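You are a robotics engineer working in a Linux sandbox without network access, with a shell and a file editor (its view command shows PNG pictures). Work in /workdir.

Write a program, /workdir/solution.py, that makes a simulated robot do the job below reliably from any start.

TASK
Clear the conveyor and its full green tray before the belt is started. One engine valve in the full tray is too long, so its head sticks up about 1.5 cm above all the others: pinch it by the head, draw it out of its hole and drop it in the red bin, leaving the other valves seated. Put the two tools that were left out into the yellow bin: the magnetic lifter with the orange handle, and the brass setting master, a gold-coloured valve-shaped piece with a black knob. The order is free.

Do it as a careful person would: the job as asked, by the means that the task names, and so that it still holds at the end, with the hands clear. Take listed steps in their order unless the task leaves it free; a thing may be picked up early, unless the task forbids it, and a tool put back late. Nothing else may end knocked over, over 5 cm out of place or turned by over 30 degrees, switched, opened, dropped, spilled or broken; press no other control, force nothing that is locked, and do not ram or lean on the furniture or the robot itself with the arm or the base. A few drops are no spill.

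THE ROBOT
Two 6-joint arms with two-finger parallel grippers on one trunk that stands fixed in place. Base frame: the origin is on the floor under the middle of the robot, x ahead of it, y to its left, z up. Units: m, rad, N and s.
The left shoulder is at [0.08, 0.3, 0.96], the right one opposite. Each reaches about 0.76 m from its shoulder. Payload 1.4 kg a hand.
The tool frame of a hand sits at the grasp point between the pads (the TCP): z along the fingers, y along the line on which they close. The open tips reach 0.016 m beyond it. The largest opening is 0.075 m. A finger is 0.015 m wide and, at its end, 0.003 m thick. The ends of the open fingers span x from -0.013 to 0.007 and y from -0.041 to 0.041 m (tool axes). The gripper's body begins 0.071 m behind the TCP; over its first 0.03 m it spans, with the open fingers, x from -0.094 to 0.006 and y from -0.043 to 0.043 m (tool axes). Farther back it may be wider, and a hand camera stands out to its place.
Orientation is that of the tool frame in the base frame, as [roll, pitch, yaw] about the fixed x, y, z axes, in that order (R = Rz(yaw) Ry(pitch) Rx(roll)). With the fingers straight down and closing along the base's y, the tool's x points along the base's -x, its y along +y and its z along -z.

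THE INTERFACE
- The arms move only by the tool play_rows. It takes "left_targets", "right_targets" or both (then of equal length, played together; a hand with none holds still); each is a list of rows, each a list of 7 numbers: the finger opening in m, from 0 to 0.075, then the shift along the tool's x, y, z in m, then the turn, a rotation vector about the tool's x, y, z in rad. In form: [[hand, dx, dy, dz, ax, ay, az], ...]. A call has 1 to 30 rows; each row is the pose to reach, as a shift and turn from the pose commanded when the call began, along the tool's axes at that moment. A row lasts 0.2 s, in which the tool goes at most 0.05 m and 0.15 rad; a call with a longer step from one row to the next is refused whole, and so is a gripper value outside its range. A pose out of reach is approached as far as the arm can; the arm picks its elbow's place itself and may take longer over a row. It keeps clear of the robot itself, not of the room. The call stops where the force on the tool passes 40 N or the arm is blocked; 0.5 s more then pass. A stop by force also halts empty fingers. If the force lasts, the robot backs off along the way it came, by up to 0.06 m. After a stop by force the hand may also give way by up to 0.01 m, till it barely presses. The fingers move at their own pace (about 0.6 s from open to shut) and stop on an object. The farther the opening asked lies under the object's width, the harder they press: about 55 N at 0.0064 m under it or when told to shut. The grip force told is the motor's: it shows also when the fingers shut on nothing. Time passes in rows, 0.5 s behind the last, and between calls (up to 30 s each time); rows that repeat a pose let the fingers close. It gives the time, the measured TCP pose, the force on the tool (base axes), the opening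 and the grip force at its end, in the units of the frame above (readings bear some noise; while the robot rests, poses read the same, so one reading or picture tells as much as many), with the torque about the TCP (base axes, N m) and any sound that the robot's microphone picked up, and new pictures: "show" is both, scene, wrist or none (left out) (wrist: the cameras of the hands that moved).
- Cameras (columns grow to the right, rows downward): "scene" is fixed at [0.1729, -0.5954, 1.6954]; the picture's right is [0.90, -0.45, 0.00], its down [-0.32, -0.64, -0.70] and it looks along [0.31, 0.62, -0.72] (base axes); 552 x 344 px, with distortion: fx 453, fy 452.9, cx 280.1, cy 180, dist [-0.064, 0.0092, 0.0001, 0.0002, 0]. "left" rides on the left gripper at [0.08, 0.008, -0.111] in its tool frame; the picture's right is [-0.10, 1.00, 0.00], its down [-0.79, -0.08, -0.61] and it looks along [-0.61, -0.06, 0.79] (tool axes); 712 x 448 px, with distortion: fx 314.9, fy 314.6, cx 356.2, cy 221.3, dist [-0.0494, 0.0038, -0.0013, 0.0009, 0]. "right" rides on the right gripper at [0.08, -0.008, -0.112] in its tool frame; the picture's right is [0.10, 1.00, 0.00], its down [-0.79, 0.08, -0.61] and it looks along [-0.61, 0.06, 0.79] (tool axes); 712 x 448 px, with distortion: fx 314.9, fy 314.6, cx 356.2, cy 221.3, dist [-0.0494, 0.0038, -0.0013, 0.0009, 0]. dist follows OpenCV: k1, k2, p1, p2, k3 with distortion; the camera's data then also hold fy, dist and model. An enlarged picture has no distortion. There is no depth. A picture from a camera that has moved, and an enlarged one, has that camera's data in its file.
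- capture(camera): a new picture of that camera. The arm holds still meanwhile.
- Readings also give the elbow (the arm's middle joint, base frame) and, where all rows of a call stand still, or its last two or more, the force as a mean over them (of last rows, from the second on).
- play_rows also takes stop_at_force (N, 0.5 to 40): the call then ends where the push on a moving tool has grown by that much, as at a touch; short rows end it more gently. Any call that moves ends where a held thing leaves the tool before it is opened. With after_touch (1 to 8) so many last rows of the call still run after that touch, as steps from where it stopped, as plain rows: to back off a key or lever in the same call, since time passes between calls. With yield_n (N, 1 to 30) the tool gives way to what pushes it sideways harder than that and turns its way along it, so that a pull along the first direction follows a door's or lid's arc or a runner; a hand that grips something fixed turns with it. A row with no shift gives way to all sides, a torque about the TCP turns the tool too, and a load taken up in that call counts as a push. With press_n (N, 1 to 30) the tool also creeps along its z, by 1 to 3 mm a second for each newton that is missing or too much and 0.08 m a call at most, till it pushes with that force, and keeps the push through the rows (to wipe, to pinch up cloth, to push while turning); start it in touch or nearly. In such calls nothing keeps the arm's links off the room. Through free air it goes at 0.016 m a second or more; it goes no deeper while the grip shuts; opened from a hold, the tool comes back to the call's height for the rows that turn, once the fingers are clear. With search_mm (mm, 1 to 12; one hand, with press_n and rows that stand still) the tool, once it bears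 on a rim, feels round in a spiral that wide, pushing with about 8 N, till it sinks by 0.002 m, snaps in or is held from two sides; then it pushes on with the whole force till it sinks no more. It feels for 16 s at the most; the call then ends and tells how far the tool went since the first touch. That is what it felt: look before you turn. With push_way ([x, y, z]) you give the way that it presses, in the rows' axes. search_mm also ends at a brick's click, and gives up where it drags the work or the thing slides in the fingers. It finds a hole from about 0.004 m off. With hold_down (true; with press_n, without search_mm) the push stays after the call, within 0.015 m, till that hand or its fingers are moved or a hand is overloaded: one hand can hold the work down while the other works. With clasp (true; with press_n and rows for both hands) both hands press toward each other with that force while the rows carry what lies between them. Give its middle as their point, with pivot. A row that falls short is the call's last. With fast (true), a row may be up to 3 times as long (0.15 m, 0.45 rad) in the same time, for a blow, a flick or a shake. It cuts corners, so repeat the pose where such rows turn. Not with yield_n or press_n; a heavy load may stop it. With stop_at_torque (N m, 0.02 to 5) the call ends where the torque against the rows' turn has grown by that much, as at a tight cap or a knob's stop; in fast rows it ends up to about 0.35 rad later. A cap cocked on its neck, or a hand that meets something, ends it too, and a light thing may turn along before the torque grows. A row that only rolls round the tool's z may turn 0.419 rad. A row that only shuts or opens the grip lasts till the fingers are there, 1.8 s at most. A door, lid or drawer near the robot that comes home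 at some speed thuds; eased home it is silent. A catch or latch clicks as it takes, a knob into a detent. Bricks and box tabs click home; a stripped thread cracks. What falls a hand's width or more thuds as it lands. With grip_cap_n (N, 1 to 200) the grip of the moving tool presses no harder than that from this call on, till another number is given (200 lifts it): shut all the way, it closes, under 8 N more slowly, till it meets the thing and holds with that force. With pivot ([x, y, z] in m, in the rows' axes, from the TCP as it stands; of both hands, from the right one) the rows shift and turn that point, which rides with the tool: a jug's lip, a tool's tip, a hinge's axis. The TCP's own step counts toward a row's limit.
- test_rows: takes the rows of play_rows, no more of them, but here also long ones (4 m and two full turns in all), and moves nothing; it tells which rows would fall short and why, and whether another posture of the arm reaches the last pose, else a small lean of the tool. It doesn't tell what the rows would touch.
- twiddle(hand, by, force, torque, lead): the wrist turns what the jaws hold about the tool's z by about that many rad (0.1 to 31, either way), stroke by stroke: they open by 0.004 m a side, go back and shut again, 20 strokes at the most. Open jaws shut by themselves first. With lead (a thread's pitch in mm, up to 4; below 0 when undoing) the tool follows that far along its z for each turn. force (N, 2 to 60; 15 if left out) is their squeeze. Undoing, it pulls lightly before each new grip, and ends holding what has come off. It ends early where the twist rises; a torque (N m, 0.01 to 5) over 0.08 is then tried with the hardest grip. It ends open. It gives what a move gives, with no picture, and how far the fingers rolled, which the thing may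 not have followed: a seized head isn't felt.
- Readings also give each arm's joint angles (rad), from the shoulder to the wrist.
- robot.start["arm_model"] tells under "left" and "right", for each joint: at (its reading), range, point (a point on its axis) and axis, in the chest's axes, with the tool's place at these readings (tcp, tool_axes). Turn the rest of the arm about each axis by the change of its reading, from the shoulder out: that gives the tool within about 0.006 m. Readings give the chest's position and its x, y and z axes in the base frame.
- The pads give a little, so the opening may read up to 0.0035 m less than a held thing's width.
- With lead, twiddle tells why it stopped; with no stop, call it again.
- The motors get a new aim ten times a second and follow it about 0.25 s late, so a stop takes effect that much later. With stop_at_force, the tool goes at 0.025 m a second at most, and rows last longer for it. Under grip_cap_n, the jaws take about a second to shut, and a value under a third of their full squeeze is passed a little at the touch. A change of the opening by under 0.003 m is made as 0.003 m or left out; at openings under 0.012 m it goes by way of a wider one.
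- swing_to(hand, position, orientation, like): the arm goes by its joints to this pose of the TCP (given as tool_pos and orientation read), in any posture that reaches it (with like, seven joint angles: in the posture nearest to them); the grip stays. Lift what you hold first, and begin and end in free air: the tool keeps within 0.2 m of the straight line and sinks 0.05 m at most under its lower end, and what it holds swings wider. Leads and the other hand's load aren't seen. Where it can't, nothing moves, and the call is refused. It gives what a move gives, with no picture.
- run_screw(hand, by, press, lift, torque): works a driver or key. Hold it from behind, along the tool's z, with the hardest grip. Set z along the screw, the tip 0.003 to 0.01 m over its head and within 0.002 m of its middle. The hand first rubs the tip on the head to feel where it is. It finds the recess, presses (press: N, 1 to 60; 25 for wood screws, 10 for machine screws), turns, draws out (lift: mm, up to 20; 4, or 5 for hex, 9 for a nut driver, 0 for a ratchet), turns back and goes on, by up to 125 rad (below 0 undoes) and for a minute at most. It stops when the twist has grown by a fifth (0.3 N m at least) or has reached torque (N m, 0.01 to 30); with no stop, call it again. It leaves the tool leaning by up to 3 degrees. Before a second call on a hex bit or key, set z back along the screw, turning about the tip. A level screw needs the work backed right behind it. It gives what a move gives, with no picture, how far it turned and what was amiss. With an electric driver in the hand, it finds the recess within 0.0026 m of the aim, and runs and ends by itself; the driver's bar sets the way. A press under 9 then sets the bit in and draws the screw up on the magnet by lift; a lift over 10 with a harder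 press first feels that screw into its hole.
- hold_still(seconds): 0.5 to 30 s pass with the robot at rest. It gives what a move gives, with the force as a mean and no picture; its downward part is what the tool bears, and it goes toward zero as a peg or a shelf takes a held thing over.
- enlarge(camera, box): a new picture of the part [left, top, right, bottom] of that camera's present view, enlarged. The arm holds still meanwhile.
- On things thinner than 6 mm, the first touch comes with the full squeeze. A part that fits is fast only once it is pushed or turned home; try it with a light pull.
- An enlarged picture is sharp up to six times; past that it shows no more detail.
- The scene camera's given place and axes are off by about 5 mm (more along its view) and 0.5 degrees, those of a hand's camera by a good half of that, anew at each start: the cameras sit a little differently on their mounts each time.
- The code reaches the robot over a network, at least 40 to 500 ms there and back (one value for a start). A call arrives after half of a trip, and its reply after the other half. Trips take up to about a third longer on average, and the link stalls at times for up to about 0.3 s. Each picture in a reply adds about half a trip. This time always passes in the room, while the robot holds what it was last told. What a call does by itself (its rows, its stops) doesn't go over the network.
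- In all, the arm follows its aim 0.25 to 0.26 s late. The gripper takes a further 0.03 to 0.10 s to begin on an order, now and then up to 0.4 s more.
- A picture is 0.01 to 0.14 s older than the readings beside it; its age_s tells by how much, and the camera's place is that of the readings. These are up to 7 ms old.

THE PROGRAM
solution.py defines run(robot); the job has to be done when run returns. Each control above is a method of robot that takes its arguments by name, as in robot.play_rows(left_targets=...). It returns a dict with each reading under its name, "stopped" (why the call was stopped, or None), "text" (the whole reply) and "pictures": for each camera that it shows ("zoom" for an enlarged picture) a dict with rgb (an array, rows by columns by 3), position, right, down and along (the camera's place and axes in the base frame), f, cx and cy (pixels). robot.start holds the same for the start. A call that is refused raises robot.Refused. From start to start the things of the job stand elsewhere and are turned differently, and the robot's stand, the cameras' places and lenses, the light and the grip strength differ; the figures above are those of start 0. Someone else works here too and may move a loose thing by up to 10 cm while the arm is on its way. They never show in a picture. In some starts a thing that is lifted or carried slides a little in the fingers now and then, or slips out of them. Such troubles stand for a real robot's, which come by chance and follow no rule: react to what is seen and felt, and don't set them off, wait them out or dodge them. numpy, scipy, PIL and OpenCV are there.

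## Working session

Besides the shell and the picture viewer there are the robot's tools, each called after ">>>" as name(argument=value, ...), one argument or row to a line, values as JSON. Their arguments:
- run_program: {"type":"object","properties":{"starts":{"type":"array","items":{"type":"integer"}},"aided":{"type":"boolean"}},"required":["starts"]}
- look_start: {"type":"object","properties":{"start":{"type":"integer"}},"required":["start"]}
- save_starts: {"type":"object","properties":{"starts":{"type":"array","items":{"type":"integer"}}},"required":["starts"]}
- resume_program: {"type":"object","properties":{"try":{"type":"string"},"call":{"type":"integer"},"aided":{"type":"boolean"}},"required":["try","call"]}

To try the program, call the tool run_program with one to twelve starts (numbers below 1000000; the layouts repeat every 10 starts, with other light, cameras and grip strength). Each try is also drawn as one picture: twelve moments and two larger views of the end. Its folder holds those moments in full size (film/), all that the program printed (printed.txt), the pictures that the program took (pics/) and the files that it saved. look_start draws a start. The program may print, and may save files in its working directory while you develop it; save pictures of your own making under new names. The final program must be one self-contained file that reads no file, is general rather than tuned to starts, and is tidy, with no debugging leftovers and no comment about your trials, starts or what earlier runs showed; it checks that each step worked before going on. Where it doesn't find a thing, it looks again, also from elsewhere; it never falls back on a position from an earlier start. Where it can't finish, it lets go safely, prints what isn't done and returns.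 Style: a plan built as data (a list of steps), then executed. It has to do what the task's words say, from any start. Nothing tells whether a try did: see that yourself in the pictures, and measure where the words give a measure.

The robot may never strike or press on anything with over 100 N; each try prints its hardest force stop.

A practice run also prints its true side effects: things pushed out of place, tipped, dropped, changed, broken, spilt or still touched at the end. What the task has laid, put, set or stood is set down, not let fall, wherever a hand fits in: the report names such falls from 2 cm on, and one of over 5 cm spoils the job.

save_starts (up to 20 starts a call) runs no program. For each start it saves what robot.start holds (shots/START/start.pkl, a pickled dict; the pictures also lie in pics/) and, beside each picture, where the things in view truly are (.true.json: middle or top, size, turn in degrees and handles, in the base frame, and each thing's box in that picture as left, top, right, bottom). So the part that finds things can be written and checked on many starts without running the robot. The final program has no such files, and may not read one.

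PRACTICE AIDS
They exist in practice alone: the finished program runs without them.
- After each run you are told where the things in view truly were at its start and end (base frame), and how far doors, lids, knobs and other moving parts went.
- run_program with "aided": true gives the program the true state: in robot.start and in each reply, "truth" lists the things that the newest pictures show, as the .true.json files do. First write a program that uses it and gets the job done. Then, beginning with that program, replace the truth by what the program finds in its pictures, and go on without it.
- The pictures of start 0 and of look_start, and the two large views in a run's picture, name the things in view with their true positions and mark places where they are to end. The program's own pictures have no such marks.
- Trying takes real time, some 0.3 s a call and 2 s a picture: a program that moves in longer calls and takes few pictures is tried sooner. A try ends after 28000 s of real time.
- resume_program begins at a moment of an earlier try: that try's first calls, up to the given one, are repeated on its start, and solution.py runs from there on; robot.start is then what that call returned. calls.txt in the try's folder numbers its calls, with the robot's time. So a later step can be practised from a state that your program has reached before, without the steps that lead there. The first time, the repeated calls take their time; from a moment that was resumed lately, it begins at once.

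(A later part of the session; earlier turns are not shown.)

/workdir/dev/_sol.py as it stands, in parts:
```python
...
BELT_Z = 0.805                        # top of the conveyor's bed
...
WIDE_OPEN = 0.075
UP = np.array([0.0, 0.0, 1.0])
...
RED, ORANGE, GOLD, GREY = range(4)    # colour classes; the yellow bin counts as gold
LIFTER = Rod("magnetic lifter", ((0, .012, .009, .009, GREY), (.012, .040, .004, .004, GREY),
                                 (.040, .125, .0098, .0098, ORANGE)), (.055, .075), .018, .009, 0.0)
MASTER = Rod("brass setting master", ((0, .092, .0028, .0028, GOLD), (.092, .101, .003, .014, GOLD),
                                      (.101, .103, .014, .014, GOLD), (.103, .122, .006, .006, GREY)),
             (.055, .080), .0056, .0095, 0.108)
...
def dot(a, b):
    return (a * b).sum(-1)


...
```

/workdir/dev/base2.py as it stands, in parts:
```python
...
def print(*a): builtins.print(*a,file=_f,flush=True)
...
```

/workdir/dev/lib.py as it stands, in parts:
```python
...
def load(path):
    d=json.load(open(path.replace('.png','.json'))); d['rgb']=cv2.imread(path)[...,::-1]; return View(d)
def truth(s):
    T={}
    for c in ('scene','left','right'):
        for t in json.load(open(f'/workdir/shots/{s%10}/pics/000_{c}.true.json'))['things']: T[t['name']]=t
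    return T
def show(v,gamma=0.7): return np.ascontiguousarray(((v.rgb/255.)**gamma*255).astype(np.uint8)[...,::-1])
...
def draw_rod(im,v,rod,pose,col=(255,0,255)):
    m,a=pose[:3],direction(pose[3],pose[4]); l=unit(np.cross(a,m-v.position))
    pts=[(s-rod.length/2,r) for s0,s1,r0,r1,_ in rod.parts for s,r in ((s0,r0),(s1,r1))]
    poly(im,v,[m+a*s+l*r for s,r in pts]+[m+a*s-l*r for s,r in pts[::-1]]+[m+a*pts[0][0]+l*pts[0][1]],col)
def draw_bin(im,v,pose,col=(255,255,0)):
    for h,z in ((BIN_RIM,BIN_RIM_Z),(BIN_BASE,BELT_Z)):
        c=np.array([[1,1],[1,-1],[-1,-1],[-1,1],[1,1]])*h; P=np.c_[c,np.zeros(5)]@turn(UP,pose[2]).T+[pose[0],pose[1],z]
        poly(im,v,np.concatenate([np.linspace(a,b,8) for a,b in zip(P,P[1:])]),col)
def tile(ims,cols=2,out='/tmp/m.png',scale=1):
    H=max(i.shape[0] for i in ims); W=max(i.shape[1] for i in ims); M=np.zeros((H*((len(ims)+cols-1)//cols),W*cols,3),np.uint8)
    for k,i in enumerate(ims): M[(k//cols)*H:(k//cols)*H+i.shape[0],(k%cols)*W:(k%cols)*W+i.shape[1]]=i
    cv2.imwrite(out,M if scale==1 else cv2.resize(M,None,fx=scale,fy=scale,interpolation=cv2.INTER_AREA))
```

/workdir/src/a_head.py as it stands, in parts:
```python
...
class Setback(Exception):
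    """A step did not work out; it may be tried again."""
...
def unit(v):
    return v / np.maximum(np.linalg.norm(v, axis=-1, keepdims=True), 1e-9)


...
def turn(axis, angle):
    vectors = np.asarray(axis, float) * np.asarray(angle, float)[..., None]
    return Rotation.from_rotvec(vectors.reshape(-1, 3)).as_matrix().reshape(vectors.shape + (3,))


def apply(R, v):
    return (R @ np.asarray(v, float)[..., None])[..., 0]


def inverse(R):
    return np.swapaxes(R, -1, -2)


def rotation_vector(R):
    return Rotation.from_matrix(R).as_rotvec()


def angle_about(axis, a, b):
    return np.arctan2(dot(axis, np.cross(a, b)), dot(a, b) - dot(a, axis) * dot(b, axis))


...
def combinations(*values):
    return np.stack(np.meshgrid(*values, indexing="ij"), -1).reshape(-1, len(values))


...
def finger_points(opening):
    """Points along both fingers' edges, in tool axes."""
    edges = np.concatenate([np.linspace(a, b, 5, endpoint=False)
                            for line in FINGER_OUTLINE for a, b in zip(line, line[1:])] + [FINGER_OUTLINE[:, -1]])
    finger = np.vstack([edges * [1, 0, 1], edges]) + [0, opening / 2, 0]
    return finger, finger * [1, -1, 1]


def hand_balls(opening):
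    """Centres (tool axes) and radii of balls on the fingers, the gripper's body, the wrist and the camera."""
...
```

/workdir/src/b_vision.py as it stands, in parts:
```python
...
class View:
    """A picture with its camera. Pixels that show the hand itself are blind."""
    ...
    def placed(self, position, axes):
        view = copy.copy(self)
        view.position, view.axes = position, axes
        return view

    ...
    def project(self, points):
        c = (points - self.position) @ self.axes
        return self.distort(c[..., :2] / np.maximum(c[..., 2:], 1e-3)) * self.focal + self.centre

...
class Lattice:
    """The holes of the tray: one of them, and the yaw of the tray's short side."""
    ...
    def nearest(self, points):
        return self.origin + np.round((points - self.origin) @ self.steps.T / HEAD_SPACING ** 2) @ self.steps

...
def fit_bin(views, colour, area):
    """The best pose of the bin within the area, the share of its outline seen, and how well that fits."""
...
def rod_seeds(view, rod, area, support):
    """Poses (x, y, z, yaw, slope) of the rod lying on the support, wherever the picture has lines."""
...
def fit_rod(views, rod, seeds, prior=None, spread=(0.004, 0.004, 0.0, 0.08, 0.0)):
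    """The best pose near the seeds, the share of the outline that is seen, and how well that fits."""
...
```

```bash
cd /workdir; df -h /workdir | tail -1; cat > src/c_arm.py <<'E'


# ---------------------------------------------------------------- the robot

class Arm:
    """Kinematics of one arm, for whole batches of poses."""

    def __init__(self, start, side):
        model, chest = start["arm_model"][side], np.array(start["chest axes"])
        self.used = np.linalg.norm(model["axis"], axis=1) > 0.5
        self.rest, self.limits, points, axes = (np.array(model[key])[self.used]
                                                for key in ("at", "range", "point", "axis"))
        self.points, self.axes = points @ chest + start["chest position"], unit(axes @ chest)
        self.tcp = model["tcp"] @ chest + start["chest position"]
        self.tool = Rotation.from_matrix((model["tool_axes"] @ chest).T).as_matrix()
        self.wrist = self.points[5] + dot(self.points[4] - self.points[5], self.axes[5]) * self.axes[5]
        self.upper_arm, self.forearm = self.points[2] - self.points[1], self.points[3] - self.points[2]
        self.bend = angle_about(self.axes[1], self.upper_arm, self.forearm)
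        self.limits += [0.07, -0.07]
        self.limits[2, 0] = self.rest[2] - self.bend + 0.25      # the elbow never goes quite straight

    def forward(self, joints, count=6):
        """The TCP and tool axes; with a smaller count, a point on the joint that follows so many."""
        R, t = np.eye(3), np.zeros(3)
        for k in range(count):
            step = turn(self.axes[k], joints[..., k] - self.rest[k])
            R, t = R @ step, t + apply(R, self.points[k] - apply(step, self.points[k]))
        return t + apply(R, self.tcp if count == 6 else self.points[count]), R @ self.tool

    def solve(self, p, R):
        """Joints for a pose, elbow up. Out of reach, the elbow's angle falls below its limit."""
        swivel, pitch, _, _, tilt, roll = self.axes
        change = R @ self.tool.T
        wrist = p + apply(change, self.wrist - self.tcp) - self.points[0]
        first = angle_about(swivel, self.wrist - self.points[0], wrist)
        back = turn(swivel, -first)
        change, wrist = back @ change, apply(back, wrist) + self.points[0]
        pointing, square = apply(change, roll), angle_about(tilt, pitch, roll)
        fifth = np.sign(square) * np.arccos(np.clip(dot(pointing, pitch), -1, 1)) - square
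        pitched = angle_about(pitch, apply(turn(tilt, fifth), roll), pointing)
        sixth = angle_about(roll, tilt, apply(inverse(turn(pitch, pitched) @ turn(tilt, fifth)) @ change, tilt))
        span = wrist - apply(turn(pitch, pitched), self.wrist - self.points[3]) - self.points[1]
        a, b = np.linalg.norm([self.upper_arm, self.forearm], axis=1)
        cosine = (dot(span, span) - a * a - b * b) / (2 * a * b)
        third = np.arccos(np.clip(cosine, -1, 1)) - np.maximum(cosine - 1, 0) - self.bend
        second = angle_about(pitch, self.upper_arm + apply(turn(pitch, third), self.forearm), span)
        return self.rest + np.stack([first, second, third, pitched - second - third, fifth, sixth], -1)

    def strain(self, joints):
        """By how much the joints pass their working range."""
        return np.abs(joints - np.clip(joints, *self.limits.T)).sum(-1)

    def raised(self, joints, angle):
        """The joints with the shoulder raised by the angle, and the tool kept as level as the wrist allows."""
        lifted = joints + np.asarray(angle)[..., None] * [0, -1, 0, 1, 0, 0]
        lifted[..., 3] = np.minimum(lifted[..., 3], np.maximum(joints[..., 3], self.limits[3, 1]))
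        return lifted


@dataclass
class Load:
    """A rod in the fingers: its middle and axis in tool axes, and the opening that holds it."""
    rod: Rod
    middle: np.ndarray
    axis: np.ndarray
    width: float


class Hand:
    """An arm with its gripper and camera. Its poses are true ones: the readings, corrected."""

    def __init__(self, robot, side):
        self.robot, self.side, self.reading = robot, side, robot.start
        self.arm = Arm(robot.start, side)
        self.home = np.clip(self.joints, *self.arm.limits.T)
        self.asked, self.load = WIDE_OPEN, None
        self.offsets, self.shift, self.lattice = np.zeros(6), np.zeros(3), None
        p, R = self.read("tool_pos"), Rotation.from_euler("xyz", self.read("orientation")).as_matrix()
        camera = View(robot.start["pictures"][side])
        self.camera = camera.placed((camera.position - p) @ R, R.T @ camera.axes)

    def read(self, name):
        return np.array(self.reading[f"{self.side}_{name}"])

    @property
    def joints(self):
        return self.read("joint angles")[self.arm.used]

    @property
    def opening(self):
        return float(self.read("opening"))

    def pose(self, joints=None, count=6):
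        p, R = self.arm.forward((self.joints if joints is None else joints) + self.offsets, count)
        return p + self.shift, R

    def solve(self, p, R):
        return self.arm.solve(p - self.shift, R) - self.offsets

    def balls(self, joints, opening, load=None):
        """Centres and radii of balls that stand for the forearm, the hand and its load."""
        p, R = self.pose(joints)
        points, radii = hand_balls(opening)
        if load:
            centres, sizes = load.rod.balls(load.middle, load.axis)
            points, radii = np.vstack([points, centres]), np.r_[radii, sizes]
        forearm = np.linspace(self.pose(joints, 2)[0], self.pose(joints, 3)[0], 5, axis=-2)
        return np.concatenate([p[..., None, :] + points @ inverse(R), forearm], -2), np.r_[radii, [0.04] * 5]

    def play(self, steps, **options):
        """Play shifts and turns; a stop, a pose out of reach or a lost load is a setback."""
        rows = [[self.asked, *map(float, step)] for step in steps]
        try:
            self.reading = self.robot.play_rows(**{f"{self.side}_targets": rows}, **options)
        except self.robot.Refused as refusal:
            raise Setback(f"the {self.side} arm refused a move: {refusal}")
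        if self.load and self.opening < max(0.001, self.load.width - 0.012):
            name, self.load = self.load.rod.name, None
            raise Setback(f"the {name} slipped out of the fingers")
        if self.reading["stopped"] or "out of reach" in self.reading["text"]:
            raise Setback(f"the {self.side} arm stopped short: {self.reading['stopped'] or 'out of reach'}")

    def follow(self, path, step=0.03):
        """Go through rows of joints. Rows are taken from the measured pose, so any lag is made up."""
        rows = []
        for a, b in zip([self.joints, *path], path):
            p, R = self.arm.forward(np.linspace(a, b, 11))
            shifts, turns = np.diff(p, axis=0), rotation_vector(inverse(R[:-1]) @ R[1:])
            effort = max(np.linalg.norm(shifts, axis=1).max() / step, np.linalg.norm(turns, axis=1).max() / 0.1)
            rows += list(np.linspace(a, b, 2 + int(10 * effort))[1:])
        for part in np.array_split(rows, 1 + len(rows) // 26):
            (p0, R0), (p, R) = self.arm.forward(self.joints), self.arm.forward(part)
            self.play(np.c_[(p - p0) @ R0, rotation_vector(R0.T @ R)])

    def settle(self, p, R, within=0.0015):
        """Go to a near pose, and keep nudging against the joints' friction till the tool is there."""
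        for _ in range(8):
            here, axes = self.pose()
            if np.linalg.norm(p - here) < within and np.linalg.norm(rotation_vector(axes.T @ R)) < 20 * within:
                return
            self.follow([self.solve(p, R)], step=0.008)

    def grip(self, opening):
        self.asked = float(np.clip(opening, 0, WIDE_OPEN))
        self.play(np.zeros((3, 6)))

    def mounted(self, view, joints=None):
        """The view, placed where the camera is at those joints."""
        p, R = self.pose(joints)
        return view.placed(p + R @ self.camera.position, R @ self.camera.axes)

    def look(self):
        self.play(np.zeros((1, 6)), show="wrist")
        view = View(self.reading["pictures"][self.side])
        body = combinations([-0.094, 0.006], np.linspace(-0.05, 0.05, 5), [-0.068, -0.1])
        for part in (*finger_points(self.opening), body):
            cv2.fillConvexPoly(view.blind, cv2.convexHull(self.camera.project(part).astype(np.int32)), 1)
        view.blind = cv2.dilate(view.blind, np.ones((11, 11)))
        return self.mounted(view)

    def calibrate(self, sightings, yaw):
        """Fit the joints' offsets to (joints, view placed by the heads, its lattice) sightings."""
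        anchor = sightings[0][2]

        def adopt(x):
            self.offsets, self.shift = x[:6], x[6:9]
            self.lattice = Lattice(anchor.origin + [x[9], x[10], 0], yaw + x[11])

        def misfit(x, count):
            adopt(x)
            errors = [x[:6] / np.radians([0.7, 0.7, 0.7, 4, 4, 4]), [x[11] / 0.008],
                      (self.pose(self.home)[0] - self.arm.forward(self.home)[0]) / 0.006]
            for joints, view, lattice in sightings[:count]:
                expected, spin = self.mounted(view, joints), turn(UP, self.lattice.yaw - lattice.yaw)
                origin = expected.position - spin @ (view.position - lattice.origin)
                errors += [(origin - self.lattice.nearest(origin)) / 0.001,
                           rotation_vector(spin @ view.axes @ expected.axes.T) / 0.003]
            return np.concatenate(errors)

        x = np.zeros(12)
        for count in range(1, len(sightings) + 1):
            x = least_squares(misfit, x, args=[count], x_scale=0.01).x
        return np.sqrt(np.mean(misfit(x, len(sightings))[10:] ** 2))
E
cat > dev/t9.py <<'E'
from lib import *
st=pickle.load(open('../shots/3/start.pkl','rb'))
for side in ('left','right'):
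    a=Arm(st,side); print(a.limits.T,a.bend)
    q=np.random.default_rng(0).uniform([-1,-0.3,0.5,-1,0.6,-2],[1,1.2,1.8,1.4,2.5,2],(2000,6))
    t=time.time(); p,R=a.forward(q); t1=time.time(); q2=a.solve(p,R); t2=time.time()
    e=np.abs(q2-q).max(1); print(np.percentile(e,[50,90,99]),t1-t,t2-t1, np.percentile(np.linalg.norm(a.forward(q2)[0]-p,axis=1),[50,99]))
    print(a.solve(*a.forward(a.rest))-a.rest)
E
cd dev; python3 t9.py
```

```text
/dev/vda        252G  1.7G   80G   3% /
[[-2.513 -1.466  0.49  -1.466  0.105 -1.989]
 [ 2.949  1.989  2.984  1.466  3.037  1.989]] 1.3059581671329183
[0.    0.    6.283] 0.010221719741821289 0.010523319244384766 [0. 0.]
[ 0. -0.  0. -0. -0. -0.]
[[-2.513 -1.466  0.49  -1.466  0.105 -1.989]
 [ 2.949  1.989  2.984  1.466  3.037  1.989]] 1.3419688356430348
[0.    0.    3.142] 0.009660959243774414 0.010183334350585938 [0. 0.]
[ 0. -0.  0. -0. -0. -0.]
```

```bash
cd /workdir/dev; cat > t10.py <<'E'
from lib import *
ims=[]
for s in range(0,12,1):
    st=pickle.load(open(f'../shots/{s}/start.pkl','rb')); T=truth(s)
    class Rb:
        start=st
        def play_rows(self,**k): return st
    h=Hand(Rb(),'left')
    for cam,v in (('left',h.look()),('scene',View(st['pictures']['scene']))):
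        im=show(v); out=[]
        for rod,n in ((LIFTER,'magnetic lifter'),(MASTER,'brass setting master')):
            t=time.time(); seeds=rod_seeds(v,rod,((0.35,-0.1),(0.75,0.6)),BELT_Z)
            if not len(seeds): out.append('none'); continue
            pose,seen,fit=fit_rod([v],rod,seeds); draw_rod(im,v,rod,pose)
            out.append(f'{n[:5]} {((pose[:2]-T[n]["centre"][:2])*1000).round()} {np.degrees(pose[3])%360:.0f} {seen:.2f} {fit:.2f} {time.time()-t:.1f}s')
        for c,n in ((RED,'reject bin'),(GOLD,'rework bin')):
            t=time.time(); pose,seen,fit=fit_bin([v],c,((0.35,-0.1),(0.75,0.6)))
            if pose is None: out.append('none'); continue
            draw_bin(im,v,pose); out.append(f'{n[:4]} {((pose[:2]-T[n]["centre"][:2])*1000).round()} {np.degrees(pose[2])%180:.0f} {seen:.2f} {fit:.2f} {time.time()-t:.1f}s')
        print(s,cam,' | '.join(out))
        if s in (0,3,6): ims.append(im)
tile(ims)
E
python3 t10.py
```

```text
0 left magne [  1. -30.] 87 1.00 0.84 0.8s | brass [ -7. -16.] 87 0.57 0.81 0.5s | reje [-20. -21.] 85 0.62 0.82 0.4s | none
0 scene magne [-12.  -8.] 91 1.00 0.80 0.6s | brass [150. -19.] 184 1.00 0.86 0.6s | reje [-4. -8.] 93 1.00 0.43 0.4s | rewo [-13.  -7.] 89 1.00 0.59 0.3s
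1 left magne [ 1. 31.] 89 1.00 0.86 0.3s | brass [197. -12.] 180 1.00 0.80 0.3s | reje [ 35. -24.] 113 0.44 0.37 0.2s | rewo [38. 66.] 2 0.38 0.71 0.2s
1 scene magne [4. 3.] 91 1.00 0.80 0.4s | brass [ 145. -159.] 348 1.00 0.86 0.4s | reje [-2.  1.] 88 1.00 0.58 0.3s | rewo [-1.  0.] 85 1.00 0.77 0.2s
2 left magne [ -0. -11.] 86 1.00 0.90 0.3s | brass [-2. -8.] 87 1.00 0.79 0.3s | reje [ 14. -66.] 107 0.47 0.37 0.2s | none
2 scene magne [-5. -6.] 89 1.00 0.89 0.3s | brass [ 126. -309.] 360 1.00 0.89 0.4s | reje [-5. -9.] 91 1.00 0.62 0.3s | rewo [-5. -4.] 90 1.00 0.70 0.3s
3 left magne [-25.   5.] 82 0.55 0.81 0.3s | brass [ 196. -103.] 174 1.00 0.83 0.4s | reje [18. 32.] 180 0.62 0.58 0.2s | rewo [69. 34.] 2 0.41 0.81 0.2s
3 scene magne [-4. -4.] 90 1.00 0.98 0.3s | brass [ 112. -243.] 184 1.00 0.91 0.4s | reje [-7. -1.] 89 1.00 0.73 0.3s | rewo [-3. -1.] 87 1.00 0.63 0.3s
4 left magne [ 30. -12.] 82 0.77 0.88 0.3s | brass [201. -90.] 180 1.00 0.79 0.4s | reje [43. 15.] 176 0.53 0.66 0.2s | rewo [108.   4.] 177 0.44 0.91 0.2s
4 scene magne [ 6. -9.] 90 1.00 0.88 0.3s | brass [134. -75.] 174 1.00 0.92 0.4s | reje [-1. -6.] 90 1.00 0.73 0.3s | rewo [ 8. -5.] 89 1.00 0.55 0.3s
5 left magne [-13.   8.] 89 1.00 0.87 0.3s | brass [-6.  4.] 93 0.71 0.86 0.3s | reje [0. 6.] 93 0.47 0.80 0.2s | rewo [ 98. 116.] 85 0.25 0.28 0.1s
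5 scene magne [15. -2.] 87 1.00 0.73 0.4s | brass [ 194. -161.] 278 1.00 0.85 0.5s | reje [18.  4.] 95 1.00 0.39 0.3s | rewo [13.  3.] 90 1.00 0.60 0.3s
6 left magne [-2.  3.] 87 0.95 0.84 0.4s | brass [210. -70.] 175 1.00 0.83 0.3s | reje [-30.   4.] 88 0.75 0.33 0.2s | rewo [88. 23.] 1 0.38 0.82 0.3s
6 scene magne [ 6. 15.] 89 1.00 0.95 0.3s | brass [ 137. -204.] 358 1.00 0.86 0.5s | reje [-6. 12.] 90 1.00 0.64 0.3s | rewo [5. 6.] 90 1.00 0.70 0.3s
7 left magne [ 1. 10.] 88 0.59 0.87 0.3s | brass [279. -95.] 102 0.95 0.85 0.5s | reje [12.  5.] 88 0.53 0.69 0.3s | rewo [99. 41.] 4 0.50 0.91 0.3s
7 scene magne [-2. -2.] 89 1.00 0.85 0.4s | brass [128. -70.] 176 1.00 0.88 0.5s | reje [-6. -3.] 90 1.00 0.65 0.4s | rewo [ 3. -2.] 90 1.00 0.48 0.4s
8 left magne [11. -3.] 85 1.00 0.88 0.4s | brass [ 6. -3.] 91 0.71 0.88 0.4s | reje [ 6. -0.] 89 0.47 0.91 0.3s | none
8 scene magne [-16.  21.] 89 1.00 0.96 0.4s | brass [ 82. -27.] 180 1.00 0.83 0.6s | reje [-19.  18.] 90 1.00 0.57 0.4s | rewo [-16.  18.] 90 1.00 0.70 0.4s
9 left magne [-10.  -4.] 85 1.00 0.81 0.4s | brass [192. -75.] 174 1.00 0.82 0.4s | reje [-37.   7.] 89 0.75 0.23 0.2s | rewo [-40.  40.] 171 0.47 0.40 0.2s
9 scene magne [-4.  8.] 89 1.00 0.97 0.4s | brass [107. -26.] 183 1.00 0.82 0.5s | reje [-9. 19.] 91 1.00 0.69 0.3s | rewo [-6.  6.] 91 1.00 0.52 0.3s
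10 left magne [ -2. -22.] 81 1.00 0.89 0.4s | brass [ -6. -10.] 88 0.60 0.83 0.4s | reje [-17.  -9.] 84 0.56 0.70 0.3s | none
10 scene magne [14. 10.] 91 1.00 0.89 0.4s | brass [  97. -138.] 267 1.00 0.84 0.5s | reje [10.  4.] 88 1.00 0.58 0.4s | rewo [14.  7.] 90 1.00 0.67 0.4s
11 left magne [-1. 31.] 91 1.00 0.89 0.4s | brass [183. -19.] 188 1.00 0.80 0.5s | reje [ 35. -30.] 115 0.47 0.37 0.2s | rewo [34. 67.] 3 0.38 0.78 0.3s
11 scene magne [9. 5.] 86 1.00 0.82 0.4s | brass [ 93. -93.] 89 1.00 0.92 0.5s | reje [7. 7.] 91 1.00 0.72 0.4s | rewo [14.  8.] 87 1.00 0.59 0.4s
```

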